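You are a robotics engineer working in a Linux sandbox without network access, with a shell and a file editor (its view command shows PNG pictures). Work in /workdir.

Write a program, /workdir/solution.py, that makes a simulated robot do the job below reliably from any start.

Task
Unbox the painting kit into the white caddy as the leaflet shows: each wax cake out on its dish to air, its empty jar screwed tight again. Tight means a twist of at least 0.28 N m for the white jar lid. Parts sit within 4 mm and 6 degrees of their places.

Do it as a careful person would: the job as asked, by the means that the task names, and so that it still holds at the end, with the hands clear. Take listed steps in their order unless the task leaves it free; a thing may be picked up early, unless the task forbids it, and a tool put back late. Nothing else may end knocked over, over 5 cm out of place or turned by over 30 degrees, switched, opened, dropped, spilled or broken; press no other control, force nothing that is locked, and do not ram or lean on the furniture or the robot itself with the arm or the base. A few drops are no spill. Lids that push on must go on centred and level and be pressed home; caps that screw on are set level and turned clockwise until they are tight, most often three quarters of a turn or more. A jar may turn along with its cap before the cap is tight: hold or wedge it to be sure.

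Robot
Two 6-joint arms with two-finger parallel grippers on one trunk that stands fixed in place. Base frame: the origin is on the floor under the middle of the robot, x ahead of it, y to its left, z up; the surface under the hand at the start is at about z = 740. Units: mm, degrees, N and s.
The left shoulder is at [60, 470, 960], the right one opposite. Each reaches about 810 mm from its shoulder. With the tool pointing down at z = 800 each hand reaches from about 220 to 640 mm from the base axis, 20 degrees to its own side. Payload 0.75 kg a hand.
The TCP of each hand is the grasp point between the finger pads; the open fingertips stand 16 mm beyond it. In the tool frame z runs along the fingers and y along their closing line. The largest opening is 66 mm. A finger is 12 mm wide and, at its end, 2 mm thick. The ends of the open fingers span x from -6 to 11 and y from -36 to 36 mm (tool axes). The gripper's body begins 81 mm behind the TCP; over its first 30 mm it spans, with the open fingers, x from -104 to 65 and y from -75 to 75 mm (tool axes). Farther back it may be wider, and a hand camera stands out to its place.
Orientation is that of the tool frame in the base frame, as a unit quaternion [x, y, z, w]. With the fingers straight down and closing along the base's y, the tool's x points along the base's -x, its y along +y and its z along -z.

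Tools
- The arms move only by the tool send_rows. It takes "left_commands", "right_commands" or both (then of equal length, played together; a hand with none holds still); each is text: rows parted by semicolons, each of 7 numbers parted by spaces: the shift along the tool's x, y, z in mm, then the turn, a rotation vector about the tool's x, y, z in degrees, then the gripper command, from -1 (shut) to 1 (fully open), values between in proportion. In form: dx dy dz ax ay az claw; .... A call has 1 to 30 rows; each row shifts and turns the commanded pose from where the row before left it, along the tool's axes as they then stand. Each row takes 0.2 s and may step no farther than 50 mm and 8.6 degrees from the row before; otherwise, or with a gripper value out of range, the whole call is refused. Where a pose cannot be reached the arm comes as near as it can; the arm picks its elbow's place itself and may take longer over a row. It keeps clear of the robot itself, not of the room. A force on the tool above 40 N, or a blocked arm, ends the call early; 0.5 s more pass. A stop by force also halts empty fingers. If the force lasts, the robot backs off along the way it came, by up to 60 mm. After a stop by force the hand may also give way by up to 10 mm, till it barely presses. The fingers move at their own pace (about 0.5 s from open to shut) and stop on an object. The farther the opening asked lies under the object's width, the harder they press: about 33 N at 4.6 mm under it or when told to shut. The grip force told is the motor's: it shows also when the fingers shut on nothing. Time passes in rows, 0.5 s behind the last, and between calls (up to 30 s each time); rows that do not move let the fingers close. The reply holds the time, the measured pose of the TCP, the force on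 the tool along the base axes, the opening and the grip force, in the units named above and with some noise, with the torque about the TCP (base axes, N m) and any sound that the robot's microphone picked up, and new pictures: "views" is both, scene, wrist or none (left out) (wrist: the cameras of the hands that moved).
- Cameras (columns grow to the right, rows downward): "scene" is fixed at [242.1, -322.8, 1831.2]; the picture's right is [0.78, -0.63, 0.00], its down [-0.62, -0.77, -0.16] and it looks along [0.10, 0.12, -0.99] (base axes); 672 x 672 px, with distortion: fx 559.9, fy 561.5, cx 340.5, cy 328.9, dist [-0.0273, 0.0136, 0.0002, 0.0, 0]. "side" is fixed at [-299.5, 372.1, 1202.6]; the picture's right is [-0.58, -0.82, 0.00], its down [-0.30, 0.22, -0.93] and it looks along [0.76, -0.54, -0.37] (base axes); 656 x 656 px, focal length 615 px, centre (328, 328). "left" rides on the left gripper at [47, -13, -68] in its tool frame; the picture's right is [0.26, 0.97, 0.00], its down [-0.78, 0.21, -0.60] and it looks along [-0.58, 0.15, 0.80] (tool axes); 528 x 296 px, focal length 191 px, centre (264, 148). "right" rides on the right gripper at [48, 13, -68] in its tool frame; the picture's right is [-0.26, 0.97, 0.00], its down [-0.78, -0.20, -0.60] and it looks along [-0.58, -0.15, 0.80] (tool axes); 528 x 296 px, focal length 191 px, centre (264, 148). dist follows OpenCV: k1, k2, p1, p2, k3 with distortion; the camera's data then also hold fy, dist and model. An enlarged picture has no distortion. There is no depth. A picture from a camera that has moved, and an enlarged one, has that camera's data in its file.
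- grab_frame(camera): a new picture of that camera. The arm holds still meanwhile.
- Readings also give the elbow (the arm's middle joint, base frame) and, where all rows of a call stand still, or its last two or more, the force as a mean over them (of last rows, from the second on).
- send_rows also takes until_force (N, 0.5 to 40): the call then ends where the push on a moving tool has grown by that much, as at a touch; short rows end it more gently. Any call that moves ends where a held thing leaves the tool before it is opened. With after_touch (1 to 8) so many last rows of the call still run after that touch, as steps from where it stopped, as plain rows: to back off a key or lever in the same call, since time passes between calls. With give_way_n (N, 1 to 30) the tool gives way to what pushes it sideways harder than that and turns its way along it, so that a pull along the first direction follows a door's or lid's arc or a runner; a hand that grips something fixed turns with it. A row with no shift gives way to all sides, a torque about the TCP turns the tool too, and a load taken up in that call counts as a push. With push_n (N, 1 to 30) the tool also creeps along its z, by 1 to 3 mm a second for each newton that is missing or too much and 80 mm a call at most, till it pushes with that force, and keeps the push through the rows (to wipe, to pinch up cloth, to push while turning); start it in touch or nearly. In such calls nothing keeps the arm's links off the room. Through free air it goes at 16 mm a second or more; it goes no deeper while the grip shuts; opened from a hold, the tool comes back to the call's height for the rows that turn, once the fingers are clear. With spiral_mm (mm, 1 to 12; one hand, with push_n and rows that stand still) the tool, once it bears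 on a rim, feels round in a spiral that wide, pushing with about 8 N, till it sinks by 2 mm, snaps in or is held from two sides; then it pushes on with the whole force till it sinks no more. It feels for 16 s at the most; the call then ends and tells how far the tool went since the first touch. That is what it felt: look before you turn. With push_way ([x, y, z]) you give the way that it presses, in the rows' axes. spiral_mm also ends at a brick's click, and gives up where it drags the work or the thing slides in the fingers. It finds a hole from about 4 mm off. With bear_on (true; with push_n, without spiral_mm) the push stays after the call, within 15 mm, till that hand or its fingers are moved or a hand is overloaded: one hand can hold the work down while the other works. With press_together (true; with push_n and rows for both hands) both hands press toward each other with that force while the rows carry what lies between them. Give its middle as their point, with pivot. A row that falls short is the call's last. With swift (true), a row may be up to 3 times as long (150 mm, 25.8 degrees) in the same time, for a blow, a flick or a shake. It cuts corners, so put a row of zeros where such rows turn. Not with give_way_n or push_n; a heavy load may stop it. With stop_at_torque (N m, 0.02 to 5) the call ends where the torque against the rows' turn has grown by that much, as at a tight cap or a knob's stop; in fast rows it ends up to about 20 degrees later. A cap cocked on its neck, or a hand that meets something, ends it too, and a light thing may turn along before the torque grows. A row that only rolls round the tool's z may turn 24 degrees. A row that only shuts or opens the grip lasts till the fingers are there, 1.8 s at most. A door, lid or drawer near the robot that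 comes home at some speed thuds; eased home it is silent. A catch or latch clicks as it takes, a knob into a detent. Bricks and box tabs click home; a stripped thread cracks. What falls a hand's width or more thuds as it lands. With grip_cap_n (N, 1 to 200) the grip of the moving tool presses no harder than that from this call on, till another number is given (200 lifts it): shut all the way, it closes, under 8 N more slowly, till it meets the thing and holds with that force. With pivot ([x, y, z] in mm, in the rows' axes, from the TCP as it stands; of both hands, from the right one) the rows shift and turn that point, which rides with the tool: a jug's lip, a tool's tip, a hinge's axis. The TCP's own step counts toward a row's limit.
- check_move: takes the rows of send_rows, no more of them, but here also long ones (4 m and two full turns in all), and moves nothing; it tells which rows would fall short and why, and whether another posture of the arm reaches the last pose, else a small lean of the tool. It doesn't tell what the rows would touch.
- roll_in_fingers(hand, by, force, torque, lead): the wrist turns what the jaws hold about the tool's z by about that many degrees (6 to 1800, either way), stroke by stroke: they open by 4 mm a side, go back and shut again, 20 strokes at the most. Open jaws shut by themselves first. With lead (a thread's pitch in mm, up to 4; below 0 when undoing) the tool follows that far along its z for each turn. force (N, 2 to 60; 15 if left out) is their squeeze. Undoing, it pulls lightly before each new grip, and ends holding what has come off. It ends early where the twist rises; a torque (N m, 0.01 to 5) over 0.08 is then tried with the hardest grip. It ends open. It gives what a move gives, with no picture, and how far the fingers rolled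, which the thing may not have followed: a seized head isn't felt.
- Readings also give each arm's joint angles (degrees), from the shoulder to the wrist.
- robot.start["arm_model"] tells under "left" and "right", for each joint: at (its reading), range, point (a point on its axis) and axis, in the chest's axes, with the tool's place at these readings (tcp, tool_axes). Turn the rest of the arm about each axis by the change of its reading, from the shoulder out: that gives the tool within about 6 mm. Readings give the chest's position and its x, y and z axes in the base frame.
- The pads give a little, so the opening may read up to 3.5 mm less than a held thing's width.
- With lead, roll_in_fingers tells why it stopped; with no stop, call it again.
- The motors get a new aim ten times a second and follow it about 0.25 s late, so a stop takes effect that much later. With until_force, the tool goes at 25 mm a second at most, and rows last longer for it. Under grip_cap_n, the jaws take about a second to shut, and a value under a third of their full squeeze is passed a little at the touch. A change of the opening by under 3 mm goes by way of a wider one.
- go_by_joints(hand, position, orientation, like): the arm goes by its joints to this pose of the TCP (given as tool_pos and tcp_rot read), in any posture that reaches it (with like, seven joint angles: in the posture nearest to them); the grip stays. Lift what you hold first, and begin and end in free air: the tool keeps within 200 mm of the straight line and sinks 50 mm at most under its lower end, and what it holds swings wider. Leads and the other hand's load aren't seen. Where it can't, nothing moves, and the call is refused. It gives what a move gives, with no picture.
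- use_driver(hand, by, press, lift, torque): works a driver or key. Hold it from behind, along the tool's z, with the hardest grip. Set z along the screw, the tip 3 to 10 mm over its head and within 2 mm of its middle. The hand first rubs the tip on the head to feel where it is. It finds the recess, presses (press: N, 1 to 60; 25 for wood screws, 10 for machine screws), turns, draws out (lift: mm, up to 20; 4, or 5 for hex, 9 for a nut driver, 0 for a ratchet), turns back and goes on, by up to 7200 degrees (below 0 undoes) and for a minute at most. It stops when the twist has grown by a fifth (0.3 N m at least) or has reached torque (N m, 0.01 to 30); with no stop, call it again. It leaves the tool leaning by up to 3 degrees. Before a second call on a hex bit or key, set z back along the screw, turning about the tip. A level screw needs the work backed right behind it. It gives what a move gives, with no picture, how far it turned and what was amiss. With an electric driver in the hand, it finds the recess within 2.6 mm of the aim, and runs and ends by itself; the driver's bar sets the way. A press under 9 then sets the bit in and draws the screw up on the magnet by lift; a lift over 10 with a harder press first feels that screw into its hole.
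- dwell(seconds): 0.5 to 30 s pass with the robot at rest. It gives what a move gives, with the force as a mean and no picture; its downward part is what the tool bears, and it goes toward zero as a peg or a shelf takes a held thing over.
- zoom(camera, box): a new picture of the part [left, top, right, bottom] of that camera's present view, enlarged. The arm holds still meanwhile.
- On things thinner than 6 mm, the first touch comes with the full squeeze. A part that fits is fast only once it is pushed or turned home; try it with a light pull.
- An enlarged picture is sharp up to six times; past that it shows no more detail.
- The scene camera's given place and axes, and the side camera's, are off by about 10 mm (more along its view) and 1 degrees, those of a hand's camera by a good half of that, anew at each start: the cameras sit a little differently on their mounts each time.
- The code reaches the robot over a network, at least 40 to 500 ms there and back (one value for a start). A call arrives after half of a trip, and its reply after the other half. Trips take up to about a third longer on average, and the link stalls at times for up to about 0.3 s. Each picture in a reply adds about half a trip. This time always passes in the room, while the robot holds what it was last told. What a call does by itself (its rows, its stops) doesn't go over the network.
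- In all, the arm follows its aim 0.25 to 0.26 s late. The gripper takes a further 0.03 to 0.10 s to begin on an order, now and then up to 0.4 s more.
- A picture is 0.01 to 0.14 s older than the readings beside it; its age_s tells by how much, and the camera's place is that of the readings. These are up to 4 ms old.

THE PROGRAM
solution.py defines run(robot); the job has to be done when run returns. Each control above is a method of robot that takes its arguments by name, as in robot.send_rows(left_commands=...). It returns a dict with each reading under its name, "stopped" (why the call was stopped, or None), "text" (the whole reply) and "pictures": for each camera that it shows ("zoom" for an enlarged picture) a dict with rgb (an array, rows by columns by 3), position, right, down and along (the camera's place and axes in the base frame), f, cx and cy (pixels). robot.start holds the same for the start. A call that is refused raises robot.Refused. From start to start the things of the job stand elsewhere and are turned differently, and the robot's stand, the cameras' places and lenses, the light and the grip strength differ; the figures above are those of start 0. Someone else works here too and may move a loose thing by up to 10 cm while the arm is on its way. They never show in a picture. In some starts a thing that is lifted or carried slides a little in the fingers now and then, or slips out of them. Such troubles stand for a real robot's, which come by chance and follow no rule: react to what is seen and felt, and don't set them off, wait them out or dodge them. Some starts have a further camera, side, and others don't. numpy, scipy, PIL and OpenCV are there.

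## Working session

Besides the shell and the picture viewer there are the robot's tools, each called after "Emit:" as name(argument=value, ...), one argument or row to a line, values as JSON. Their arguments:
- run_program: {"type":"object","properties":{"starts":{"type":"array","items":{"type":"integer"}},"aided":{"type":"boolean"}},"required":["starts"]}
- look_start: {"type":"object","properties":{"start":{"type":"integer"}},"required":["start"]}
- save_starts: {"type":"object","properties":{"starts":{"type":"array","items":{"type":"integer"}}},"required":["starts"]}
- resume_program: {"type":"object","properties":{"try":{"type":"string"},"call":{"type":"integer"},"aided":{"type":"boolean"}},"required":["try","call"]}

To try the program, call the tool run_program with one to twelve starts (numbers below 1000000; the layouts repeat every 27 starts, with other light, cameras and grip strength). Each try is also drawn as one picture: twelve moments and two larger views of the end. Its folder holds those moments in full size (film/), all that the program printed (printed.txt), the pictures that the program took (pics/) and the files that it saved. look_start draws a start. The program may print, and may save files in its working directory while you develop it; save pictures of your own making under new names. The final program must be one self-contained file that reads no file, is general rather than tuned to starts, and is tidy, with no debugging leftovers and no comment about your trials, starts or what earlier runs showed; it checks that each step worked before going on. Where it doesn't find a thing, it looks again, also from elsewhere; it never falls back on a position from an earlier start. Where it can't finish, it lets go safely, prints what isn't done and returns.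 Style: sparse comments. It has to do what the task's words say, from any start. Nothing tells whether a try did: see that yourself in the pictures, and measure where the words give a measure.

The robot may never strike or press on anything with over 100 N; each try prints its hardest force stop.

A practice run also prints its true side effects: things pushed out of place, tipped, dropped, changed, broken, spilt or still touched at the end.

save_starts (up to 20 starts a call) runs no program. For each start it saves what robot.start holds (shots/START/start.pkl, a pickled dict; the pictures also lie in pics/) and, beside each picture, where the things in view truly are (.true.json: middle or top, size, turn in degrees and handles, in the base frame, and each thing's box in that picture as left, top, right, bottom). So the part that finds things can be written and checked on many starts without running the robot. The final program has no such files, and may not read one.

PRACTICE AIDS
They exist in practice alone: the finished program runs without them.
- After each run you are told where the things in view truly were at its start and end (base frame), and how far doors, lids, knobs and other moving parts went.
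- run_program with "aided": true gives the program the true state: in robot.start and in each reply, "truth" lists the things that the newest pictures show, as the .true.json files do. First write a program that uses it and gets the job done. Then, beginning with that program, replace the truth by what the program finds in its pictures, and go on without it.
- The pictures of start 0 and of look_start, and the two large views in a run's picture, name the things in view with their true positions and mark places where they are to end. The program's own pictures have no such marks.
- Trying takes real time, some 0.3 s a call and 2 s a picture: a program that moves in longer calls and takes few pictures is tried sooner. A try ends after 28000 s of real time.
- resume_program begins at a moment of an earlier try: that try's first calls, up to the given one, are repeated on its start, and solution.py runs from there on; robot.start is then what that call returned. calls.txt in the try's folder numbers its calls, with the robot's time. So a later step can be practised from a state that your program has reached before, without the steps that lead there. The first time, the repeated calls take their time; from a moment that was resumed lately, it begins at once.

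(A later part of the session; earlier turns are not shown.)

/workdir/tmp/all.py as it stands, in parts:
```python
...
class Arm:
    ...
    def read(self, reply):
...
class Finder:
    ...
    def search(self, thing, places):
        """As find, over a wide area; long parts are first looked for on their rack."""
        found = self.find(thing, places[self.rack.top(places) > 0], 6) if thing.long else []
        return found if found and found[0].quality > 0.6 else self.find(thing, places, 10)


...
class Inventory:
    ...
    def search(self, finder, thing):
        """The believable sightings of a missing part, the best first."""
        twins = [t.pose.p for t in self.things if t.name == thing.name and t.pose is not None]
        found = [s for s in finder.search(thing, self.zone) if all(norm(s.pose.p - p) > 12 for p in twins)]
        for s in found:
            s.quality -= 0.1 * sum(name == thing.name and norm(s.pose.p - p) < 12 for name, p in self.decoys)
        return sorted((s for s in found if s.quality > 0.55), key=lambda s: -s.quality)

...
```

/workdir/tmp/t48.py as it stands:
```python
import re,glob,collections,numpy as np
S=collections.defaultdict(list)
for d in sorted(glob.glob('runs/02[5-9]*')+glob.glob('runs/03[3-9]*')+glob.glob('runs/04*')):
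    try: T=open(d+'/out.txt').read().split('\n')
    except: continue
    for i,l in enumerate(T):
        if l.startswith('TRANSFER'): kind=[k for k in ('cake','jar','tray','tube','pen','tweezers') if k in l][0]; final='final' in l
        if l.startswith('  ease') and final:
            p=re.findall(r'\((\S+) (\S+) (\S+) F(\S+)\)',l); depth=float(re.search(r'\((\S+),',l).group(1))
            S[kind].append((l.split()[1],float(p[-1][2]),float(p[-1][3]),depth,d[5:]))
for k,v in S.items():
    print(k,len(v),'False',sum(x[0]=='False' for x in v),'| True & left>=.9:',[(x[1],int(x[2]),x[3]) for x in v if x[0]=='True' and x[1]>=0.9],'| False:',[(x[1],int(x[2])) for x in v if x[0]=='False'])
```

```bash
cd /workdir && sed -i 's/depth=float(re.search(r.\\((\\S+),.,l).group(1))/depth=float(re.search(r"\\((?:np.float64\\()?([-0-9.]+)",l).group(1))/' tmp/t48.py && python3 - <<'E'
s=open('tmp/t48.py').read()
s=s.replace("""p=re.findall(r'\\((\\S+) (\\S+) (\\S+) F(\\S+)\\)',l)""","""p=re.findall(r'\\(([-0-9.]+) ([-0-9.]+) ([-0-9.]+) F([-0-9.]+)\\)',l)""")
open('tmp/t48.py','w').write(s)
E
python3 tmp/t48.py
```

```text
cake 87 False 0 | True & left>=.9: [(0.9, 5, 3.0853944375171523), (1.5, 12, 3.7), (1.0, 4, 3.7)] | False: []
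jar 130 False 0 | True & left>=.9: [(0.9, 0, 7.7), (1.0, 5, 7.7), (1.2, 5, 7.7), (2.3, 6, 7.7), (1.9, 8, 7.7), (1.4, 6, 7.7), (2.9, 8, 7.7), (3.0, 9, 7.7), (1.8, 8, 7.7), (2.4, 10, 7.7), (2.5, 8, 7.7), (2.9, 9, 7.7)] | False: []
tray 89 False 3 | True & left>=.9: [(0.9, 1, 4.7), (1.1, 11, 4.7), (0.9, 2, 4.7), (1.7, 8, 4.7)] | False: [(2.9, 10), (2.6, 7), (4.3, 4)]
tube 98 False 12 | True & left>=.9: [(0.9, 1, 24.7)] | False: [(25.1, 5), (23.6, 5), (23.7, 6), (22.5, 6), (27.6, 7), (25.7, 4), (26.4, 6), (24.5, 6), (2.2, 7), (23.1, 9), (23.5, 9), (23.0, 6)]
pen 96 False 18 | True & left>=.9: [(1.0, 6, 43.7), (1.8, 7, 43.7), (1.5, 10, 43.7), (0.9, 3, 43.7), (2.8, 11, 43.7), (1.1, 6, 43.7)] | False: [(6.4, 12), (44.1, 8), (43.8, 6), (17.8, 10), (8.8, 13), (27.5, 13), (7.7, 12), (27.5, 12), (9.1, 17), (4.3, 14), (27.7, 15), (27.0, 14), (27.3, 12), (4.0, 8), (27.2, 10), (27.6, 13), (6.5, 12), (9.6, 13)]
tweezers 55 False 14 | True & left>=.9: [(1.4, 5, 43.7), (0.9, 2, 43.7)] | False: [(43.6, 7), (43.4, 4), (43.4, 6), (41.6, 4), (41.8, 8), (42.3, 9), (42.5, 5), (45.8, 4), (43.3, 4), (39.3, 14), (39.7, 12), (9.6, 15), (42.2, 8), (42.1, 9)]
```

```bash
cd /workdir && cat src/l_jars.py
```

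```text
# ---------------------------------------------------------------- the jars' lids

TIGHT = 0.39
PITCH = 3.0
ON_GLASS = Pose((-PAD_X, 0, -TIP - 3.5))
AXIS_POINT = ON_GLASS.inv().p
MOUTH_POINT = AXIS_POINT + 12 * Z
FEELING = [r * flat(a) for r, step in ((0.0, 180), (1.2, 50), (2.2, 30), (3.2, 24)) for a in range(0, 360, step)]


class Defeat(Exception):
    """The job cannot be finished."""


class Screwing:
    """One hand holds a jar by its lid, while the other takes the glass from below and turns it."""

    def __init__(self, hands, move):
        self.hands, self.move, self.stock, self.rig = hands, move, hands.stock, hands.rig
        self.jar, self.holder = move.thing, move.arm
        self.turner = next(arm for arm in self.rig.arms.values() if arm is not self.holder)

    def run(self):
        self.hands.make_known(self.turner)
        self.hands.pick(self.move)
        self.holder.grip(0, 200)
        self.holder.held_width = self.holder.width
        try:
            cake = self.cake_inside(self.meet())
            if cake:
                self.empty(cake)
            self.tighten()
        finally:
            self.withdraw()
        self.jar.tight = True
        if cake:
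            self.hands.set_down(self.holder)
        else:
            self.hands.place(self.move)

    def fits(self, arm, q):
        if q is None or (q < Q_LOW + 8).any() or (q > Q_HIGH - 8).any() or abs(q[4]) < 18:
            return False
        return self.stock.planner.wrist_room(self.rig.from_base * chain(arm.side, q)[0]) > WRIST_ROOM

    def postures(self):
        """Poses and joint angles at which the hands face each other, their fingers in line and the jar's mouth raised."""
        options = []
        for x, y, z, turn, spin in itertools.product((-137, -60), (0, 70), (1070, 1110), (-25, 0, 25), range(0, 360, 15)):
            middle = self.rig.site.poses["caddy"]((x, self.rig.from_base.p[1] + y * self.holder.side, z))
            pose = Pose(middle, about_z(90 * self.holder.side + turn) @ about_y(62) @ about_z(spin))
            lid = pose * self.holder.hold.inv()
            for flip in (0, 180):
                glass = aligned(self.jar, pose, ON_GLASS, lid * Pose(R=about_z(flip)))
                stops = (self.holder, lid), (self.turner, glass), (self.turner, glass * Pose(-Z * 80))
                qs = [arm.joints_for(tool, exact=False) for arm, tool in stops]
                if all(self.fits(arm, q) for (arm, _), q in zip(stops, qs)):
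                    options.append((wrist_strain(qs[0]) + wrist_strain(qs[1]), len(options), lid, glass, qs[:2]))
        if not options:
            raise Trouble("the hands cannot meet at the jar")
        return min(options)[2:]

    def glass(self, back=0.0, like=None):
        """The turning hand's pose on the glass, or so far behind it."""
        return aligned(self.jar, self.holder.pose * self.holder.hold, Pose(-Z * back) * ON_GLASS, like or self.turner.pose)

    def meet(self):
        """Brings the hands together, and gives a view of the jar from below."""
        hands, holder, turner = self.hands, self.holder, self.turner
        lid, glass, (q_lid, q_glass) = self.postures()
        hands.travel(holder, holder.joints_for(lid, q_lid))
        hands.check_hold(holder, 0.4)
        turner.opening = 56
        hands.travel(turner, turner.joints_for(self.glass(80, glass), q_glass))
        hands.move(turner, self.glass(30, glass))
        return turner.picture()

    def cake_inside(self, view):
        """The missing cake that shows through the glass, if any."""
        uv = view.project((self.holder.pose * self.holder.hold)(np.mgrid[-9:10:3, -9:10:3, -8:-7].reshape(3, -1).T))
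        shares = {view.tint(t, uv).mean(): t for t in self.stock.things if isinstance(t, Cake) and t.pose is None}
        return shares[max(shares)] if shares and max(shares) > 0.35 else None

    def take_glass(self):
        turner = self.turner
        if turner.opening > 0:
            if norm(self.glass().p - turner.pose.p) > 12:
                turner.settle(self.glass(22), (1.5, 2.0, 2.0), AXIS_POINT, 3)
                self.hands.move(turner, self.glass(), 5)
            turner.settle(self.glass(), (1.1, 1.2, 1.5), AXIS_POINT, 4)
        turner.grip(0, 200)
        if not 34.5 < turner.width < 40.5 or not self.hands.still_holds(self.holder):
            raise Trouble("the second hand missed the jar")

    def twist(self):
        """The torque between the hands, as the mean of what both arms read."""
        return (self.holder.torque - self.turner.torque) @ self.turner.told.R[:, 2] / 2

    def roll(self, by, step, pitch=0.0, start=None):
        """Turns the hand about the jar's axis."""
        turner, path, start = self.turner, [self.turner.q], start or self.turner.pose
        for turn in np.linspace(0, by, int(abs(by) / step) + 2)[1:]:
            path.append(turner.joints_for(along_thread(start, turn, pitch), path[-1]))
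        turner.follow(path[1:], False)

    def screw_on(self, start):
        """Turns the glass on in short steps, till it binds or the wrist is at its end."""
        for turn in range(0, int(self.room(1)), 6):
            if self.twist() > 0.22:
                return
            self.roll(6, 7, PITCH, along_thread(start, turn, PITCH))

    def room(self, way):
        """How many degrees the turning hand can still roll this way."""
        return 162 + way * self.turner.side * self.turner.q[5]

    def regrip(self, way):
        """Lets go of the glass, rolls back behind it as far as the wrist goes, and takes hold again."""
        turner = self.turner
        turner.grip(56)
        self.hands.move(turner, turner.pose * Pose(-Z * 28))
        self.hands.check_hold(self.holder, 0.4)
        self.roll(-way * self.room(-way), 7.5, start=self.glass(28))
        self.take_glass()

    def strain(self):
        """Twists in small steps; tells whether the twist reached its mark before the glass had turned much."""
        turner, first, readings = self.turner, self.turner.q[5], [0.0]
        while abs(turner.q[5] - first) < 14 and len(readings) < 30:
            step = 0.0 if readings[-1] > TIGHT else float(np.clip(8 * (TIGHT - readings[-1]), 0.7, 2.0))
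            self.rig.send(turner.rows([turner.aim - np.eye(6)[5] * turner.side * step]))
            readings.append(self.twist())
            if min(readings[-2:]) > TIGHT - 0.04 and np.mean(readings[-2:]) > TIGHT:
                return turner.width > 34.5
        return False

    def tighten(self):
        for _ in range(9):
            if self.room(1) < 30:
                self.regrip(1)
            else:
                self.take_glass()
            if self.strain():
                return
            self.screw_on(self.turner.pose)
            self.turner.grip(48)
        raise Trouble("the lid does not get tight")

    def gap(self):
        """How far the glass has been drawn from the lid."""
        return -((self.holder.pose * self.holder.hold).inv() * self.turner.pose)(AXIS_POINT)[2]

    def comes_off(self):
        """Pulls lightly at the glass; if the thread holds, the hand goes back."""
        turner, before, pose = self.turner, self.gap(), self.turner.pose
        turner.move(pose * Pose(-Z * 12), 3, free=False)
        if self.gap() > before + 3:
            return True
        turner.move(pose, 3, free=False)
        return False

    def unscrew(self):
        """Takes the glass off the lid; gives the turning hand's pose, seen from the other, at which the thread begins."""
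        turner = self.turner
        self.roll(self.room(1), 7.5)
        self.take_glass()
        for _ in range(5):
            gap = self.gap()
            self.roll(-20, 2.0)
            self.roll(-self.room(-1), 7, PITCH)
            if turner.width < 34.5:
                break
            seat = self.holder.pose.inv() * turner.pose * Pose(Z * (self.gap() - gap - 0.8))
            if self.comes_off():
                return seat
            self.regrip(-1)
        raise Trouble("the jar does not open")

    def pouring(self, spot, turn, spin, obstacles):
        """The cost and the joint angles of tipping the glass over a spot, as low as the hand allows."""
        turner, path, heights = self.turner, [self.turner.q], []
        shape = np.vstack([hand_shape(turner.side, 38)[0][::4], ON_GLASS.inv()(cylinder(20, -15, 13).skin(10))])
        way = about_z(heading(spot - self.rig.from_base(shoulder(turner.side))) + turn)
        for pitch in np.linspace(80, 145, 12):
            R = way @ about_y(pitch) @ about_z(spin)
            tool = Pose(spot - R @ MOUTH_POINT, R)
            points = tool(shape)
            height = spot[2] + 9 - points[:, 2].min()
            while obstacles.distance(points + Z * height).min() < 8:
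                height += 5
            q = turner.joints_for(tool.shifted(Z * height), path[-1] * (1, 1, 1, 1, 1, bool(heights)), False)
            if not self.fits(turner, q):
                return NEVER, None
            path.append(q)
            heights.append(height)
        if min(turner.true_pose(q).R[2, 2] for q in np.linspace(*path[:2], 9)) < 0.12:
            return NEVER, None
        return np.mean(heights[4:]) / 6 + np.mean([wrist_strain(q) for q in path]), path[1:]

    def way_to_pour(self):
        planner, cake = self.stock.planner, self.stock.things[0]
        obstacles = planner.obstacles(self.jar)
        spots = planner.free_spots(cake, obstacles, 0, True, 22)
        ways = [self.pouring(s.p - Z * cake.half, turn, spin, obstacles.near(s.p, 300))
                for s in spots for turn in (-50, -25, 25, 50) for spin in (0, 90, -90)]
        cost, path = min(ways, key=lambda w: w[0], default=(NEVER, None))
        if cost == NEVER:
            raise Trouble("there is no room to empty the jar")
        return path

    def pour(self, path):
        self.hands.travel(self.turner, path[0])
        self.turner.follow([q for a, b in zip(path, path[1:]) for q in np.linspace(a, b, 3)[1:]] + path[-1:] * 5, False)

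    def empty(self, cake):
        """Opens the jar, tips the cake out at a free spot, and sets the glass back on its lid."""
        hands, holder, turner = self.hands, self.holder, self.turner
        path = self.way_to_pour()
        seat = self.unscrew()
        q_lid, q_glass, axis, self.jar.pose = holder.q, turner.q, turner.pose.R[:, 2], None
        with hands.regardless():
            hands.move(turner, turner.pose.shifted(-35 * axis), 6)
            hands.move(holder, holder.pose.shifted(60 * axis))
            hands.travel(holder, parked(holder))
            for _ in range(2):
                if cake.pose is None:
                    self.pour(path)
                    hands.rise(turner, 70)
                    hands.travel(turner, parked(turner))
                    self.stock.survey()
        for lean in (0, 0), (0, 0), (0, 3), (0, -3), (3, 0), (-3, 0), (0, 0):
            with hands.regardless():
                return self.close(seat * Pose(MOUTH_POINT).nudged(vec(0, 0, 0, *lean, 0)) * Pose(-MOUTH_POINT), q_lid, q_glass)
        self.abandon()

    def engage(self, seat):
        """Guides the glass into its lid, feeling round on the rim with a light push; tells whether it reached the thread."""
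        holder, turner, offsets = self.holder, self.turner, iter(FEELING)
        at_rest, offset, felt, inside = [holder.force], np.zeros(3), False, 0
        for _ in range(70):
            miss, axis = turner.miss(holder.pose * seat * Pose(offset), MOUTH_POINT), turner.pose.R[:, 2]
            left = miss[:3] @ axis
            at_rest += [holder.force] * int(left > 8)
            push, off = (holder.force - np.mean(at_rest, 0)) @ axis, miss[:3] - left * axis
            inside = (inside + 1) * (left < 3.5)
            if left < 0.7 or inside > 4:
                return True
            advance = min(left + 0.5, 2.0) if inside or left > 8 else float(np.clip(0.45 * (2.2 - push), -0.8, 1.0))
            turner.creep(MOUTH_POINT, np.r_[(0.3 if inside else 0.8) * off + advance * axis, 0.4 * miss[3:]], (0.45, 0.45, 0.6))
            felt = felt or (left < 8 and push > 1.5)
            if felt and not inside:
                offset = next(offsets, None)
                if offset is None:
                    break
        return False

    def close(self, seat, q_lid, q_glass):
        """Sets the glass on its lid, and turns it till the thread holds."""
        hands, holder, turner = self.hands, self.holder, self.turner
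        if norm(holder.q - q_lid) > 10:
            hands.travel(holder, q_lid)
        if norm(turner.q[:5] - q_glass[:5]) > 15:
            hands.travel(turner, turner.joints_for(holder.pose * seat * Pose(-Z * 70), q_glass))
        hands.move(turner, holder.pose * seat * Pose(-Z * 18), 6)
        if not self.engage(seat):
            raise Trouble("the glass does not go into its lid")
        left = (turner.pose.inv() * holder.pose * seat).p[2]
        self.screw_on(turner.pose * Pose(Z * (left + 2.5)))
        if self.room(1) > 30 or self.comes_off():
            self.roll(-self.room(-1) - 8, 7, PITCH)
            raise Trouble("the lid's thread did not catch squarely")

    def abandon(self):
        """Lays the glass down, and leaves the other hand to do the same with the lid."""
        hands, holder, turner = self.hands, self.holder, self.turner
        holder.hold = holder.hold * Pose(Z * 19)
        hands.move(turner, turner.pose * Pose(-Z * 35), 6)
        hands.travel(holder, parked(holder))
        self.pour(self.way_to_pour())
        turner.grip(56)
        raise Defeat("the jar cannot be closed again")

    def withdraw(self):
        turner = self.turner
        if norm(turner.q - parked(turner)) > 10:
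            turner.grip(56)
            self.hands.move(turner, turner.pose * Pose(-Z * 75))
            self.hands.travel(turner, parked(turner))


def along_thread(tool, turn, pitch):
    return tool * ON_GLASS.inv() * Pose(Z * pitch * turn / 360, about_z(turn)) * ON_GLASS


def wrist_strain(q):
    return norm(q[3:] / (60, 70, 110)) ** 2
```

```bash
cd /workdir && grep -n -A22 "TRANSFER.*tray" runs/033_start85/out.txt | cut -c1-330 | head -90; cat tmp/rv.py; sed -n 1,165p src/h_detect.py
```

```text
33:TRANSFER 31 t 66.3 real 176 lilac tray left 33 30 [-75.28 319.71 768.31] -> [-137.  -30.  757.]  1+1 q [ 51.  41.  90. -29.  70. -71.] [ 61.  60.  53.  22.  43. 141.]
34-  look 34 left  [-0.44  0.47 -0.12  0.07  0.12  0.04] F [-2.5  4.3  0.9]
35-  seek lilac tray q 0.93 shown 1.00 tint 1.00 [-75.05 319.39 767.55] tilt 16.2 err [-0.05 -0.61 -0.45] true tilt 17 yaw -136.0 LEANS
36-  settle [0.06 0.87 0.29] -> [ 0.06  0.87  0.29  0.37  0.24 -0.39] 0.7 in 0 F [ 0.1 -0.7  1.5]
37-  settle [0.08 0.51 0.62] -> [ 0.08  0.51  0.62  0.21  0.31 -0.39] 0.3 in 0 F [0.6 0.1 2.4]
38-  look 37 left  [ 0.11  0.36  0.2   0.01  0.02 -0.01] F [0.6 0.1 2.4]
39-  seek lilac tray q 0.93 shown 1.00 tint 1.00 [-75.13 319.48 767.62] tilt 16.8 err [-0.13 -0.52 -0.38] true tilt 17 yaw -136.0 LEANS
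40-  settle [-0.06  0.12  0.42] -> [-0.06  0.12  0.42  0.79  0.58 -0.46] 0.7 in 0 F [0.6 0.1 2.4]
41-  grip 38 (0, 20) 47.0 F [0.1 0.2 4.4]
42-  look 42 left  [-0.09  0.03  0.53 -0.07 -0.15  0.24] F [-2.1  3.4  1.6]
43-  hold q 0.96 shown 0.80 d [-1.55  0.    2.9   0.03 -0.03 -0.06] w 47.0 [-136.22  -29.57  777.62] tilt 0.2 err [-0.22 -0.57  0.62] true tilt 0 yaw 91.0
44-  look 44 left  [-0.21  0.35 -0.54  0.02 -0.02  0.05] F [-3.5  6.   2.1]
45-  hold q 0.96 shown 0.80 d [-0.02 -0.01  0.04  0.01 -0.01  0.01] w 47.0 [-136.56  -28.47  761.95] tilt 0.1 err [ 0.44 -0.47  0.95] true tilt 0 yaw 90.0
46-  ease True (-0.3, 2.0) (0.6 1.2 5.2 F0) (0.7 1.6 1.3 F2) (2.1 -0.4 1.1 F2) (0.3 -0.3 0.6 F1)
47-  grip 48 (60,) 60.1 F [-4.8  7.6  2. ]
48-  look 50 left  [-0.44 -0.57  0.34 -0.08  0.   -0.19] F [ 0.1 -1.7 -2.6]
49-  seek lilac tray q 0.98 shown 1.00 tint 1.00 [-136.62  -30.43  757.  ] tilt 0.0 err [ 0.38 -0.43 -0.  ] true tilt 0 yaw 90.0 
50-  => down [0.57 0.   0.51]
51-SURVEY 59 t 118.0 C [ 470. -105.    0.] []
52-     pink wax cake [-103.48  328.7   758.  ] tilt 0.0 err [-0.48 -0.3  -0.  ] true tilt 0 yaw -91.0  
53-     blue wax cake [-105.03  234.07  757.96] tilt 0.2 err [-0.03  0.07 -0.04] true tilt 0 yaw -90.0  
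54-     jar [-157.67   58.08  764.43] tilt 0.4 err [ 0.34  0.08 -0.07] true tilt 0 yaw -47.0  
55-     jar [-84.53 414.96 760.37] tilt 17.7 err [ 0.48 -0.5  -0.06] true tilt 18 yaw -109.0  
--
178:TRANSFER 214 t 374.3 real 690 lilac tray left -24 -25 [ 60.04 281.91 761.49] -> [ -1.  62. 768.] final 3+5 q [ 24.  44.  82.  32.  49. -82.] [ 47.  60.  48.  22.  55. -49.]
179-  look 216 left  [-0.34  0.32 -0.35  0.1  -0.   -0.15] F [-4.2  2.3  1.9]
180-  seek lilac tray q 0.84 shown 0.81 tint 1.00 [ 59.58 282.64 761.57] tilt 0.7 err [-0.42  0.64  0.57] true tilt 0 yaw -90.0 
181-  settle [ 0.98 -1.2   0.99] -> [ 0.6   0.1   1.51  0.08 -0.17  0.12] 0.5 in 1 F [-0.2  1.1  1.5]
182-  settle [ 0.59 -0.23  0.32] -> [ 0.59 -0.23  0.32  0.02 -0.27 -0.09] 0.3 in 0 F [-0.1  0.4  2.4]
183-  look 220 left  [-0.3   0.03 -0.17  0.03 -0.01 -0.04] F [-0.1  0.4  2.4]
184-  settle [0.1  0.11 0.59] -> [ 0.1   0.11  0.59 -0.08 -0.42 -0.53] 0.6 in 0 F [-0.1  0.4  2.4]
185-  grip 221 (0, 20) 2.0 F [0.4 0.2 1.1]
186-  look 224 left  [-0.28  0.19  0.21  0.   -0.05 -0.03] F [-6.   6.5  1. ]
187-  hold q 0.43 shown 0.51 d [ 0.42 -0.13  0.78  0.28 -0.15 -0.31] w 2.0 [ -2.08  60.94 795.23] tilt 0.5 err [-0.08  1.94  0.23] true tilt 0 yaw -90.0
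188-  look 226 left  [ 0.18  0.13 -0.25  0.02 -0.04 -0.06] F [-3.4  3.4  1. ]
189-  hold q 0.51 shown 0.51 d [ 0.14 -0.01  0.16  0.08 -0.05 -0.08] w 2.0 [ -2.14  62.98 777.54] tilt 0.4 err [-0.14  1.98 -0.46] true tilt 0 yaw -90.0
190-  ease True (4.7, 0.8) (-1.4 0.9 9.5 F0) (-0.6 0.8 6.6 F2) (-0.1 0.5 6.7 F1) (1.3 -1.2 6.3 F2) (-0.4 0.2 4.6 F2) (-0.2 -0.1 4.2 F3) (0.4 -0.5 4.3 F4) (0.6 -0.7 4.2 F4) (1.0 -1.1 4.2 F4) (0.6 -0.8 2.5 F4) (0.4 -0.9 1.6 F8) (0.5 -0.7 1.7 F8)
191-  grip 238 (14.4,) 14.0 F [ 4.2 -3.7  5.4]
192-  look 240 left  [-0.13  0.08  0.11 -0.01  0.01  0.07] F [ 0.5 -1.8 -3.6]
193-  seek lilac tray q 0.62 shown 0.75 tint 1.00 [  0.75  63.05 768.4 ] tilt 0.2 err [ 0.75  3.05 -2.6 ] true tilt 3 yaw -90.0 
194-  => placed [2.06 0.4  2.41]
195:TRANSFER 240 t 411.0 real 742 lilac tray right 0 0 [-137.11  -30.37  757.05] -> [ -1. -62. 768.] final 0+0 q [ 54.  33. 101.  -3.  48. -39.] [ 39.  42.  80.  -3.  60. -54.]
196-  look 243 right  [-0.22 -0.19  0.39  0.06 -0.06  0.08] F [-2.9 -3.7  0.6]
197-  seek lilac tray q 0.92 shown 0.67 tint 1.00 [-137.44  -30.55  757.38] tilt 0.3 err [-0.44 -0.55  0.38] true tilt 0 yaw 90.0 
198-  settle [-0.61 -1.4  -0.33] -> [-0.4  -1.1   0.08 -0.25  0.01 -0.15] 0.9 in 1 F [-0.3  0.   0.3]
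199-  settle [-0.27 -1.21 -1.37] -> [-0.27 -1.21 -1.37 -0.53  0.13 -0.07] 0.7 in 0 F [1.  1.5 2.1]
200-  look 247 right  [-0.03 -0.15 -0.13  0.01  0.01  0.09] F [1.  1.5 2.1]
201-  settle [-0.64 -1.1  -1.16] -> [-0.63 -0.36  0.03  0.3  -0.16 -0.04] 0.6 in 2 F [-2.4 -2.5  1.4]
202-  grip 250 (0, 20) 2.0 F [-1.  -2.   0.8]
203-  look 253 right  [-0.33  0.09 -0.13 -0.04  0.04  0.04] F [-4.5 -3.8  0.4]
204-  hold q 0.72 shown 0.45 d [ 0.05  0.08  0.33 -0.12 -0.05  0.15] w 2.0 [ -2.23 -60.94 796.77] tilt 0.3 err [-0.23  0.06 -0.23] true tilt 0 yaw 90.0
205-  look 255 right  [ 0.16  0.01  0.18 -0.02 -0.01 -0.05] F [0.5 1.5 0.9]
206-  hold q 0.72 shown 0.45 d [ 0.01  0.03  0.09 -0.04 -0.    0.01] w 2.0 [ -0.98 -61.87 780.67] tilt 0.2 err [ 0.02  0.13 -0.33] true tilt 0 yaw 90.0
207-  ease True (4.7, 0.8) (-0.2 0.1 12.2 F0) (-0.6 -0.8 7.8 F2) (-0.1 -0.8 5.7 F2) (0.2 -0.5 5.2 F2) (-0.2 -1.0 1.7 F1) (0.9 -0.1 1.0 F1) (0.7 -0.2 0.0 F2)
208-  grip 262 (14.4,) 14.0 F [-0.2 -0.3  1. ]
209-  look 264 right  [-0.03 -0.07  0.31 -0.02 -0.01  0.08] F [ 1.3  0.3 -3.5]
210-  seek lilac tray q 0.92 shown 0.68 tint 1.00 [ -0.62 -61.92 768.19] tilt 0.1 err [-0.62  0.08  0.19] true tilt 0 yaw 90.0 
211-  => placed [0.39 0.19 0.34]
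212-SURVEY 272 t 449.9 C [ 470. -105.    0.] []
213-     pink wax cake [-61.67  36.18 765.94] tilt 0.2 err [ 0.33  0.18 -0.06] true tilt 0 yaw 75.0 placed 
214-     blue wax cake [-60.8  -37.14 766.  ] tilt 0.1 err [ 0.2  -0.14 -0.  ] true tilt 0 yaw 119.0 placed 
215-     jar [ -60.26 -104.88  772.2 ] tilt 0.3 err [   0.74 -210.87   -0.3 ] true tilt 0 yaw 140.0 placed 
216-     jar [-61.11 105.97 772.24] tilt 0.2 err [-0.11 -0.03 -0.26] true tilt 0 yaw 140.0 placed 
217-     lilac tray [ -0.62  60.29 768.62] tilt 0.8 err [-0.62  0.29 -2.38] true tilt 3 yaw -90.0 placed 
# replay helpers: log(d), view_at(L,n) -> (view, inv)
exec(open('/workdir/tmp/lib.py').read())
class Fake:
    def __init__(s): s.start=pickle.load(open('/workdir/shots/0/start.pkl','rb'))
def log(d): return pickle.load(open(glob.glob('/workdir/runs/'+d+'*')[0]+'/log.pkl','rb'))
def view_at(L,n):
    e=L[n-1]; v=View(list(e['r']['pictures'].values())[0],e['gain']); v.pose=Pose(*e['cam']); v.tool=Pose(*e['tool']); v.hidden=finger_mask(v,v.tool,e['width'])
    rig=Rig(Fake()); inv=Inventory(rig); rig.from_base=Pose((-470,100,0))
    for t,(p,l) in zip(inv.things,e['things']): t.pose=p and Pose(*p); t.level=l
    for k,p in e['site'].items(): rig.site.poses[k]=Pose(*p)
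    v.caddy=rig.site.poses["caddy"]; v.shade=1.0
    return v,inv,e
def overlay(L,n,k=2,site=False):
    v,inv,e=view_at(L,n); im=draw(v,np.zeros((0,3)),k=k)
    for i,p in e.get('sights',[]):
        p=Pose(*p); th=inv.things[i]; draw(v,th.outline(p.inv()(v.pose.p)).moved(p),k=k,im=im)
    if site: ed=inv.rig.site.edges(v); draw(v,ed,k=k,im=im,ok=np.zeros(len(ed),bool))
    cv2.putText(im,str(n),(5,20),0,0.7,(255,255,0),2)
    return im
if __name__=='__main__' and len(sys.argv)>2 and sys.argv[0].endswith('rv.py'):
    ims=[]
    for a in sys.argv[1:]:
        if 'start' in a: L=log(a)
        else: ims.append(overlay(L,int(a.rstrip('s')),1.5 if len(sys.argv)<7 else 1,a.endswith('s')))
    mont(ims,2 if len(ims)<5 else 3,'/workdir/tmp/m.png')


# ---------------------------------------------------------------- finding the parts in a picture

def without_spin(thing, R, cov):
    if not thing.period:
        keep = np.eye(3) - np.outer(R[:, 2], R[:, 2])
        cov[3:, 3:] = keep @ cov[3:, 3:] @ keep + 1e-3 * np.eye(3)
    return cov


def spread_of(thing, R, shift, height, lean, turn):
    """Covariance of a nudge of a part's pose."""
    return without_spin(thing, R, np.diag(vec(shift, shift, height, lean, lean, turn) ** 2))


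def over_ring(view, colour, points):
    """Which points are seen against one of the caddy's rings of this colour."""
    eye, points = view.caddy.inv()(view.pose.p), view.caddy.inv()(points)
    over = np.zeros(len(points), bool)
    for centre, radius in [(p, r) for c, p, r in RINGS if c == colour]:
        behind = eye + (points - eye) * ((centre[2] - eye[2]) / np.minimum(points[:, 2:] - eye[2], -1e-3))
        over |= np.abs(np.linalg.norm(behind - centre, axis=1) - radius - 2.6) < 2.0 + 1.5 / view.scale(view.caddy(centre))
    return over


class Sighting:
    """A part's pose as fitted to a view, from a start and a prior; quality is near 1 for a perfect match."""

    def __init__(self, thing, view, around, start, cov, reach, level=False, prior=None):
        prior = prior or start
        scale = view.scale(start.p)
        first = float(np.clip(reach * scale, 3, 16))
        pose, around = start, around.near(start.p, thing.half + 110)
        for reaches in ((first, 0.7 * first + 0.6, 0.4 * first + 1), (0.25 * first + 1.5, 2)):
            e = thing.outline(pose.inv()(view.pose.p))
            sight = ~around.hides(pose(e.p), view.pose.p, 1.2) & ~over_ring(view, thing.colour, pose(e.p))
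            fit = fit_edges(lambda x: [(view, e.moved(prior.nudged(x)), None, sight)], pose.minus(prior), cov, reaches, np.zeros(6))
            pose = prior.nudged(fit.x)
        core = pose(thing.core)
        uv = view.project(core)
        shown = view.open_at(uv) & ~around.hides(core, view.pose.p, 1.2)
        self.tint = view.tint(thing, uv)[shown].mean() if shown.any() else 0.0
        self.shown = fit.seen.mean()
        weight = np.where(fit.tags == ROUGH, 0.35, 1.0)
        self.share = weight @ fit.found / (weight @ (0.1 + 0.9 * fit.seen) + 1.5)
        self.quality = self.share * min(0.2 + 1.3 * self.tint, 1.0)
        self.evidence = weight @ (1.3 * fit.found - 0.3 * fit.seen)
        self.start, self.pose, self.cov, self.level = start, pose, fit.cov, level


class Finder:
    """Looks for parts in one view, round a point of interest."""

    def __init__(self, view, site, point):
        self.view, self.around, self.floors = view, site.solids(), site.solids()
        self.rack, known_edges = RACK_TOP.moved(site.poses["right carton"]), site.edges(view)
        blur = max(1.2 * view.scale(point), 1.0)
        level = log_colours(view.img, blur, 10)
        self.slopes = [cv2.Sobel(level, -1, dx, 1 - dx, scale=blur * 0.31) for dx in (1, 0)]
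        self.mask = (view.hidden > 0.5).astype(np.uint8)
        for a, b in zip(*(view.project(known_edges.p + s * known_edges.t).round().astype(int).tolist() for s in (-3.5, 3.5))):
            cv2.line(self.mask, a, b, 1, int(2 * blur) + 1)
        self.sharp = sum(np.einsum("ijk,ijk->ij", s, s) for s in self.slopes) > 0.14 ** 2

    def add(self, thing):
        """Takes a part as found, so that its outline is not mistaken for another."""
        body = thing.body()
        self.around = self.around + body
        if isinstance(thing, Tray):
            self.floors, body = self.floors + body[:int(thing.level)], body[1:]
        for k in range(len(body.half)):
            hull = cv2.convexHull(self.view.project(body[k:k + 1].skin(8)).round().clip(-5000, 5000).astype(np.int32))
            cv2.fillConvexPoly(self.mask, hull, 1)
            cv2.polylines(self.mask, [hull], True, 1, 5)

    def resting(self, thing, xy, R):
        points = np.c_[np.atleast_2d(xy)[:, :2], np.zeros(len(np.atleast_2d(xy)))]
        points[:, 2] = (self.floors + self.rack[:int(thing.long)]).top(points, 4) + thing.depth(R)
        return points

    def candidates(self, thing, places, count):
        """The resting poses at these places whose outlines match best."""
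        view, found = self.view, []
        tint = np.where(view.hidden > 0.5, np.float32(0.45), view.tint(thing))
        size = int(40 * view.scale(places.mean(0))) + 1
        busy = cv2.blur((self.sharp & (self.mask == 0)).astype(np.float32), (size, size))
        near = cv2.dilate(tint * (1 - self.mask), np.ones((size // 2 + 1,) * 2))
        uv = view.project(self.resting(thing, places, next(thing.stances())[0]))
        places = places[view.inside(uv) & (view.sample(uv, near) > 0.7) & (view.sample(uv, busy) > 0.05)]
        cells = places[:, :2] // (0.1 * (view.pose.p[2] - BOARD) + 15)
        for cell in np.unique(cells, axis=0):
            floor = self.resting(thing, places[(cells == cell).all(1)], np.eye(3)) - Z * thing.half
            for R, level in thing.stances():
                points = floor + Z * thing.depth(R)
                colour = view.sample(view.project(points[:, None] + thing.core @ R.T), tint).mean(1)
                points, colour = points[colour > 0.45], colour[colour > 0.45]
                if len(points):
                    score = self.outline_match(thing, points, R) * np.minimum(colour + 0.2, 1)
                    found += [(score[k], Pose(points[k], R), level) for k in np.argsort(-score)[:2] if score[k] > 0.2]
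        best = []
        for _, pose, level in sorted(found, key=lambda f: -f[0]):
            rivals = [b for b, _ in best if norm(b.p - pose.p) < 25]
            if len(rivals) < 3 and all(angle(b.R[:, 2], pose.R[:, 2]) > 15 or norm(b.p - pose.p) > 8 for b in rivals):
                best.append((pose, level))
                if len(best) == count:
                    break
        return best

    def outline_match(self, thing, points, R):
        view, middle = self.view, Pose(points.mean(0), R)
        e = thing.outline(middle.inv()(view.pose.p))[::2]
        _, t, n = image_normals(view, e.moved(middle))
        uv = view.project(points[:, None] + e.p @ R.T)
        gx, gy = (view.sample(uv, s) for s in self.slopes)
        step, sideways = (gx * d[:, :1] + gy * d[:, 1:] for d in (n, t))
        size = np.linalg.norm(e.step, axis=1)
        strength = np.where(size > 0, (step * unit(e.step)).sum(2), np.linalg.norm(step, axis=2)) - 0.7 * np.linalg.norm(sideways, axis=2)
        match = np.clip(strength / np.maximum(0.45 * size, 0.2), 0, 1)
        return np.where(view.sample(uv, self.mask) > 0, 0.25, match).mean(1)

    def sight(self, thing, pose, level, reach=4.0):
        """The best fit near a resting pose: level if that will do, else leaning."""
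        view, around = self.view, self.around
        first = Sighting(thing, view, around, pose, spread_of(thing, pose.R, 6, 0.3, 0.3, 10), reach, level)
        if level and not 0.2 < first.quality < 0.8:
            return first
        starts = [first.pose] + [first.pose.nudged(np.r_[0, 0, 4, 17 * flat(a)]) for a in range(0, 360, 60) if level and thing.leans[0] == 0]
        loose = max((Sighting(thing, view, around, s, spread_of(thing, s.R, 8, 5, 12, 12), reach) for s in starts), key=lambda s: s.quality)
        loose.quality -= 0.1
        leans = loose.quality > first.quality + 0.05 and thing.askew(loose.pose)
        return self.seat(thing, loose) if leans or not level else first

    def seat(self, thing, sighting):
        """Slides a leaning part along the line of sight till it rests on something."""
        ray, skin = unit(sighting.pose.p - self.view.pose.p), sighting.pose(thing.solids.skin(6))
        around, slides = self.around.near(sighting.pose.p, thing.half + 60), np.arange(-12, 12.1, 0.5)
        doubt = np.sqrt(ray @ sighting.cov[:3, :3] @ ray)
        gaps = vec(*[around.distance(skin + s * ray).min() for s in slides])
        sighting.pose = sighting.pose.shifted(ray * slides[((slides / doubt) ** 2 + np.minimum((gaps / 1.5) ** 2, 9)).argmin()])
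        return sighting

    def is_propped(self, thing, pose):
        """Whether a leaning part touches something on the side that would fall."""
        skin = pose(thing.solids.skin(4))
        low = unit((skin[skin[:, 2].argmin()] - pose.p) * (1, 1, 0))
        return self.around.distance(skin[(skin - pose.p) @ low < 2]).min(initial=NEVER) < 2.0

    def overlap(self, thing, pose):
        return -self.around.distance(pose(thing.solids.skin(4))).min()

    def find(self, thing, places, count=4):
        """Sightings of a part at distinct places, the best first."""
        best, found, skin = [], [self.sight(thing, *c) for c in self.candidates(thing, places, count)], thing.solids.skin(4)
        for s in found:
            s.quality -= min(0.8 * (self.around.distance(s.pose(skin)) < -1.1).mean(), 0.25)
        for s in sorted(found, key=lambda s: -s.quality):
            if all(norm(s.pose.p - b.pose.p) > 25 for b in best):
                best.append(s)
        return best

    def search(self, thing, places):
        """As find, over a wide area; long parts are first looked for on their rack."""
        found = self.find(thing, places[self.rack.top(places) > 0], 6) if thing.long else []
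        return found if found and found[0].quality > 0.6 else self.find(thing, places, 10)
```

```bash
cd /workdir && cat > tmp/t49.py <<'E'
import re,glob,collections,numpy as np
S=collections.defaultdict(list); V=collections.defaultdict(list)
for d in sorted(glob.glob('runs/02[6-9]*')+glob.glob('runs/03[3-9]*')+glob.glob('runs/04*')):
    try: T=open(d+'/out.txt').read().split('\n')
    except: continue
    for i,l in enumerate(T):
        if l.startswith('TRANSFER'): kind=[k for k in ('cake','jar','tray','tube','pen','tweezers') if k in l][0]; final='final' in l
        if l.startswith('  => placed') and final:
            a=[float(x) for x in re.search(r'\[(.*)\]',l).group(1).split()]
            q=re.search(r' q (\S+)',T[i-1]); t=re.search(r'true tilt (\S+)',T[i-1])
            S[kind].append((a[0],a[1],a[2],q and float(q.group(1)),t and t.group(1),d[5:]))
for k,v in S.items():
    v.sort(key=lambda x:-x[0]); print(k,len(v),'median',np.median([x[0] for x in v])); [print('   ',x) for x in v[:7]]
E
python3 tmp/t49.py; sed -n 150,175p runs/033_start83/out.txt | cut -c1-260; grep -n -B12 -A10 "out of reach" runs/033_start83/out.txt | cut -c1-260
```

```text
cake 74 median 0.84
    (2.54, 0.02, 0.04, 0.89, '0', '033_start90')
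    (2.45, 0.07, 0.01, 0.92, '0', '029_start79')
    (2.31, 0.04, 0.01, 0.87, '0', '027_start48')
    (2.22, 0.12, 0.02, 0.96, '0', '029_start57')
    (2.17, 0.03, 0.01, 0.91, '0', '028_start49')
    (2.16, 0.04, 0.03, 0.91, '0', '028_start49')
    (2.02, 0.04, 0.03, 0.94, '0', '028_start46')
jar 74 median 0.785
    (2.48, 0.08, 0.1, 0.89, '6', '027_start49')
    (2.19, 0.03, 0.11, 0.87, '6', '028_start53')
    (1.92, 0.17, 0.02, 0.78, '17', '027_start33')
    (1.59, 0.07, 0.09, 0.97, '6', '029_start56')
    (1.39, 0.4, 0.06, 0.97, '0', '027_start33')
    (1.28, 0.24, 0.07, 0.95, '0', '029_start55')
    (1.22, 0.01, 0.07, 0.97, '0', '029_start59')
tray 74 median 0.97
    (2.06, 0.4, 2.41, 0.62, '3', '033_start85')
    (1.86, 0.03, 0.19, 0.95, '0', '029_start55')
    (1.73, 0.15, 0.13, 0.89, '0', '033_start83')
    (1.61, 0.06, 0.07, 0.92, '0', '033_start79')
    (1.58, 0.04, 0.16, 0.92, '0', '026_start34')
    (1.55, 0.1, 0.11, 0.91, '0', '033_start87')
    (1.51, 0.12, 0.08, 0.91, '0', '026_start42')
tube 74 median 0.685
    (1.21, 0.1, 0.03, 0.85, '0', '027_start48')
    (1.19, 0.14, 0.03, 0.9, '0', '033_start81')
    (1.17, 0.16, 0.04, 0.87, '0', '029_start56')
    (1.17, 0.16, 0.02, 0.9, '0', '029_start57')
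    (1.13, 0.11, 0.01, 0.85, '0', '027_start46')
    (1.08, 0.12, 0.01, 0.86, '0', '033_start88')
    (1.04, 0.15, 0.03, 0.89, '0', '027_start40')
pen 74 median 0.425
    (2.6, 0.04, 0.4, 0.8, '2', '028_start49')
    (2.55, 0.09, 0.26, 0.87, '2', '026_start43')
    (2.06, 0.07, 0.25, 0.8, '2', '027_start33')
    (1.97, 0.07, 0.3, 0.81, '2', '026_start44')
    (1.57, 0.0, 0.17, 0.8, '2', '027_start47')
    (1.53, 0.04, 0.15, 0.8, '2', '027_start41')
    (1.5, 0.06, 0.23, 0.82, '1', '029_start65')
tweezers 36 median 0.49
    (2.0, 0.03, 0.47, 0.84, '1', '027_start51')
    (0.93, 0.01, 0.09, 0.8, '2', '026_start29')
    (0.8, 0.01, 0.22, 0.89, '0', '033_start93')
    (0.76, 0.03, 0.19, 0.89, '0', '027_start33')
    (0.72, 0.03, 0.15, 0.81, '0', '026_start34')
    (0.67, 0.01, 0.22, 0.8, '2', '028_start51')
    (0.64, 0.04, 0.13, 0.86, '0', '028_start33')
  hold q 0.78 shown 0.74 d [-0.08  0.05  0.14  0.01  0.06  0.  ] w 41.9 [-96.85 232.11 777.19] tilt 0.4 err [ 0.14  1.1  -0.31] true tilt 2 yaw 144.0
  ease True (-0.3, 2.0) (2.2 -1.5 8.2 F0) (1.2 -0.1 2.8 F1) (0.3 0.1 1.4 F2) (-0.7 -0.0 -0.6 F2)
  grip 282 (54.9,) 54.8 F [ 1.3 -1.1  1.5]
  look 284 left  [-0.04  0.15  0.05 -0.02 -0.02 -0.05] F [ 0.  -0.6 -3.7]
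  seek jar q 0.95 shown 1.00 tint 1.00 [-100.15  233.31  768.48] tilt 0.4 err [-0.16  0.31 -0.02] true tilt 0 yaw 144.0 
  => down [206.6    3.98   0.36]
SURVEY 294 t 489.2 C [420. -55.   0.] []
     pink wax cake [-60.67  37.33 765.89] tilt 0.2 err [ 0.33  0.33 -0.11] true tilt 0 yaw -180.0 placed 
     blue wax cake [-133.51   47.29  754.  ] tilt 0.0 err [ 0.49  0.29 -0.  ] true tilt 0 yaw 83.0  
     jar [-110.12  337.47  768.55] tilt 0.2 err [-0.12 -0.53  0.05] true tilt 0 yaw -95.0  
     jar [-100.39  233.19  768.44] tilt 0.5 err [-0.4   0.18 -0.06] true tilt 0 yaw 144.0  
     lilac tray [ 72.14 298.08 761.13] tilt 0.4 err [0.14 0.08 0.13] true tilt 0 yaw 78.0  
     lilac tray [ -4.78 223.07 761.07] tilt 0.3 err [0.22 0.07 0.07] true tilt 0 yaw 90.0  
     pink tube [ 124.94 -159.92  775.99] tilt 0.0 err [-0.06  0.08 -0.01] true tilt 0 yaw 161.0  
     blue tube [ 149.01 -286.97  766.99] tilt 0.0 err [ 0.01  0.03 -0.01] true tilt 0 yaw -141.0  
     pink pen [ -43.01 -227.78  777.39] tilt 90.0 err [-0.01  0.22 -0.61] true tilt 90 yaw 90.0  
     blue pen [ -42.99 -337.96  777.4 ] tilt 90.0 err [ 0.01  0.04 -0.6 ] true tilt 90 yaw 90.0  
     tweezers [ -42.68 -282.35  773.5 ] tilt 90.0 err [ 0.32 -0.35 -0.5 ] true tilt 90 yaw 90.0  
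TRANSFER 294 t 489.2 real 1013 blue wax cake right 12 12 [-133.51   47.29  754.  ] -> [-61. -36. 766.] final 0+0 q [ 69.  45.  79. -15.  55. -93.] [  57.   36.   94.  -15.   45. -114.]
  look 296 right  [ 0.23 -0.53 -1.07 -0.02  0.08 -0.  ] F [-1.8 -4.8  2.5]
  seek blue wax cake q 0.97 shown 1.00 tint 0.95 [-133.71   47.48  753.9 ] tilt 0.0 err [ 0.29  0.48 -0.1 ] true tilt 0 yaw 83.0 
  settle [ 1.35 -0.43  0.54] -> [-0.05 -0.61  1.14 -0.13 -0.16  0.1 ] 0.5 in 1 F [-1.5 -3.5  1. ]
  settle [-0.08 -0.76 -0.31] -> [-0.08 -0.76 -0.31 -0.12 -0.07  0.12] 0.4 in 0 F [0.1 0.3 1.1]
  look 300 right  [-0.26 -0.07 -0.16 -0.    0.01 -0.03] F [0.1 0.3 1.1]
  settle [ 0.07 -0.8  -0.25] -> [ 0.07 -0.8  -0.25 -0.15 -0.13  0.15] 0.7 in 0 F [0.1 0.3 1.1]
  grip 301 (0, 5) 27.8 F [-0.8  0.4  2.7]
115-  look 140 left NOT FIXED [0. 0. 0. 0. 0. 0.] F [-0.1 -1.  -0.6]
116-  hold q 0.79 shown 0.70 d [-0.16 -0.01  0.23 -0.03  0.03 -0.01] w 41.9 [-139.78  129.99 1108.71] tilt 61.6 err [-1.23  1.79  2.  ] true tilt 61 yaw 4.0
117-  roll 142 [324.9   7.5] q5 162.7 tw 0.03 w 55.6 rel [ -0.79  -0.24 -30.13] F [-3.8 -4.3  1.8]
118-  settle [-3.19  6.06  4.48] -> [ 0.19 -0.15  1.87  0.33 -0.23 -0.07] 1.0 in 2 F [-2.  -1.5 -1.1]
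119-  settle [ 0.26 -0.04 -1.16] -> [ 0.26 -0.04 -1.16 -0.12 -0.01 -0.07] 1.0 in 0 F [-2.9 -3.9  1.5]
120-  grip 146 (0, 200) 37.0 F [-2.1 -4.   1.5]
121-  gap 146 -0.4 [-2.1 -4.   1.5] [0.5 0.7 0. ]
122-  roll 147 [-20.   2.] q5 145.4 tw -0.03 w 37.0 rel [0.55 0.07 0.22] F [0.5 1.2 0.9]
123-  roll 149 [-307.4    7. ] q5 -162.5 tw -0.02 w 36.7 rel [-0.26  0.15 -3.81] F [-3.7 -3.4  0.6]
124-  gap 149 3.8 [-3.7 -3.4  0.6] [-0.4  0.1  0. ]
125-  gap 149 3.8 [-3.7 -3.4  0.6] [-0.4  0.1  0. ]
126-  gap 150 17.6 [ 3.4  4.6 -3.6] [ 0.9 -0.9 -0.5]
127:   ! 159 send_rows ["right hand out of reach, approached as far as the arm can: row 2 (row 2: the arm can't take that pose from this posture; short by 7.0 mm and 2.0 degrees)"]
128-TROUBLE 161 Trouble the right arm was stopped on its way
129-  engage True (-5.0 -2.7 -16.6) (-1.6 0.0 -15.0) (-0.8 0.5 -13.7) (1.9 -0.1 -11.0) (1.4 -1.5 -8.0) (-0.3 -0.5 -7.3) (0.2 -0.3 -6.2) (0.3 -0.1 -4.9) (0.8 0.1 -3.9) (0.0 -0.1 -3.3) (-0.1 0.2 -2.2) (0.2 0.6 0.3)
130-  screw 231 q5 161.4 rel [-0.61  0.24  5.2 ] 2 5 8 5 9 8 6 7 4 8 7 6 5 7 4 3 0 3 6 4 7 4 4 7 6 8 4 4 5 8 5 6 6 6 6 6 4 7 5 5 6 3 7 7 5 3 6 6 4 7 3 7 5 7
131-  gap 231 -5.2 [-2.9 -5.1  1.7] [-0.5  1.2  0.5]
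132-  gap 232 -5.1 [ 3.8 13.   1.2] [ 0.3 -6.3 -3.6]
133-  grip 234 (56,) 56.4 F [-0.1 -0.6  0.6]
134-  look 236 left  [-0.02 -0.01 -0.1   0.    0.07  0.09] F [ 0.6 -0.8 -0.5]
135-  hold q 0.80 shown 0.72 d [-0.16  0.02  0.17 -0.02  0.03 -0.01] w 41.9 [-136.54  130.26 1109.52] tilt 61.7 err [ 0.01 -0.94  0.81] true tilt 60 yaw 9.0
136-  roll 238 [-322.8    7.5] q5 -162.8 tw 0.01 w 56.4 rel [ -2.    -1.5  -29.22] F [-3.9 -4.2  1.1]
137-  settle [-2.48  4.59  5.58] -> [ 1.46 -0.13 -0.55  0.34  0.52 -0.14] 1.1 in 3 F [ 1.1  1.8 -3.1]
```

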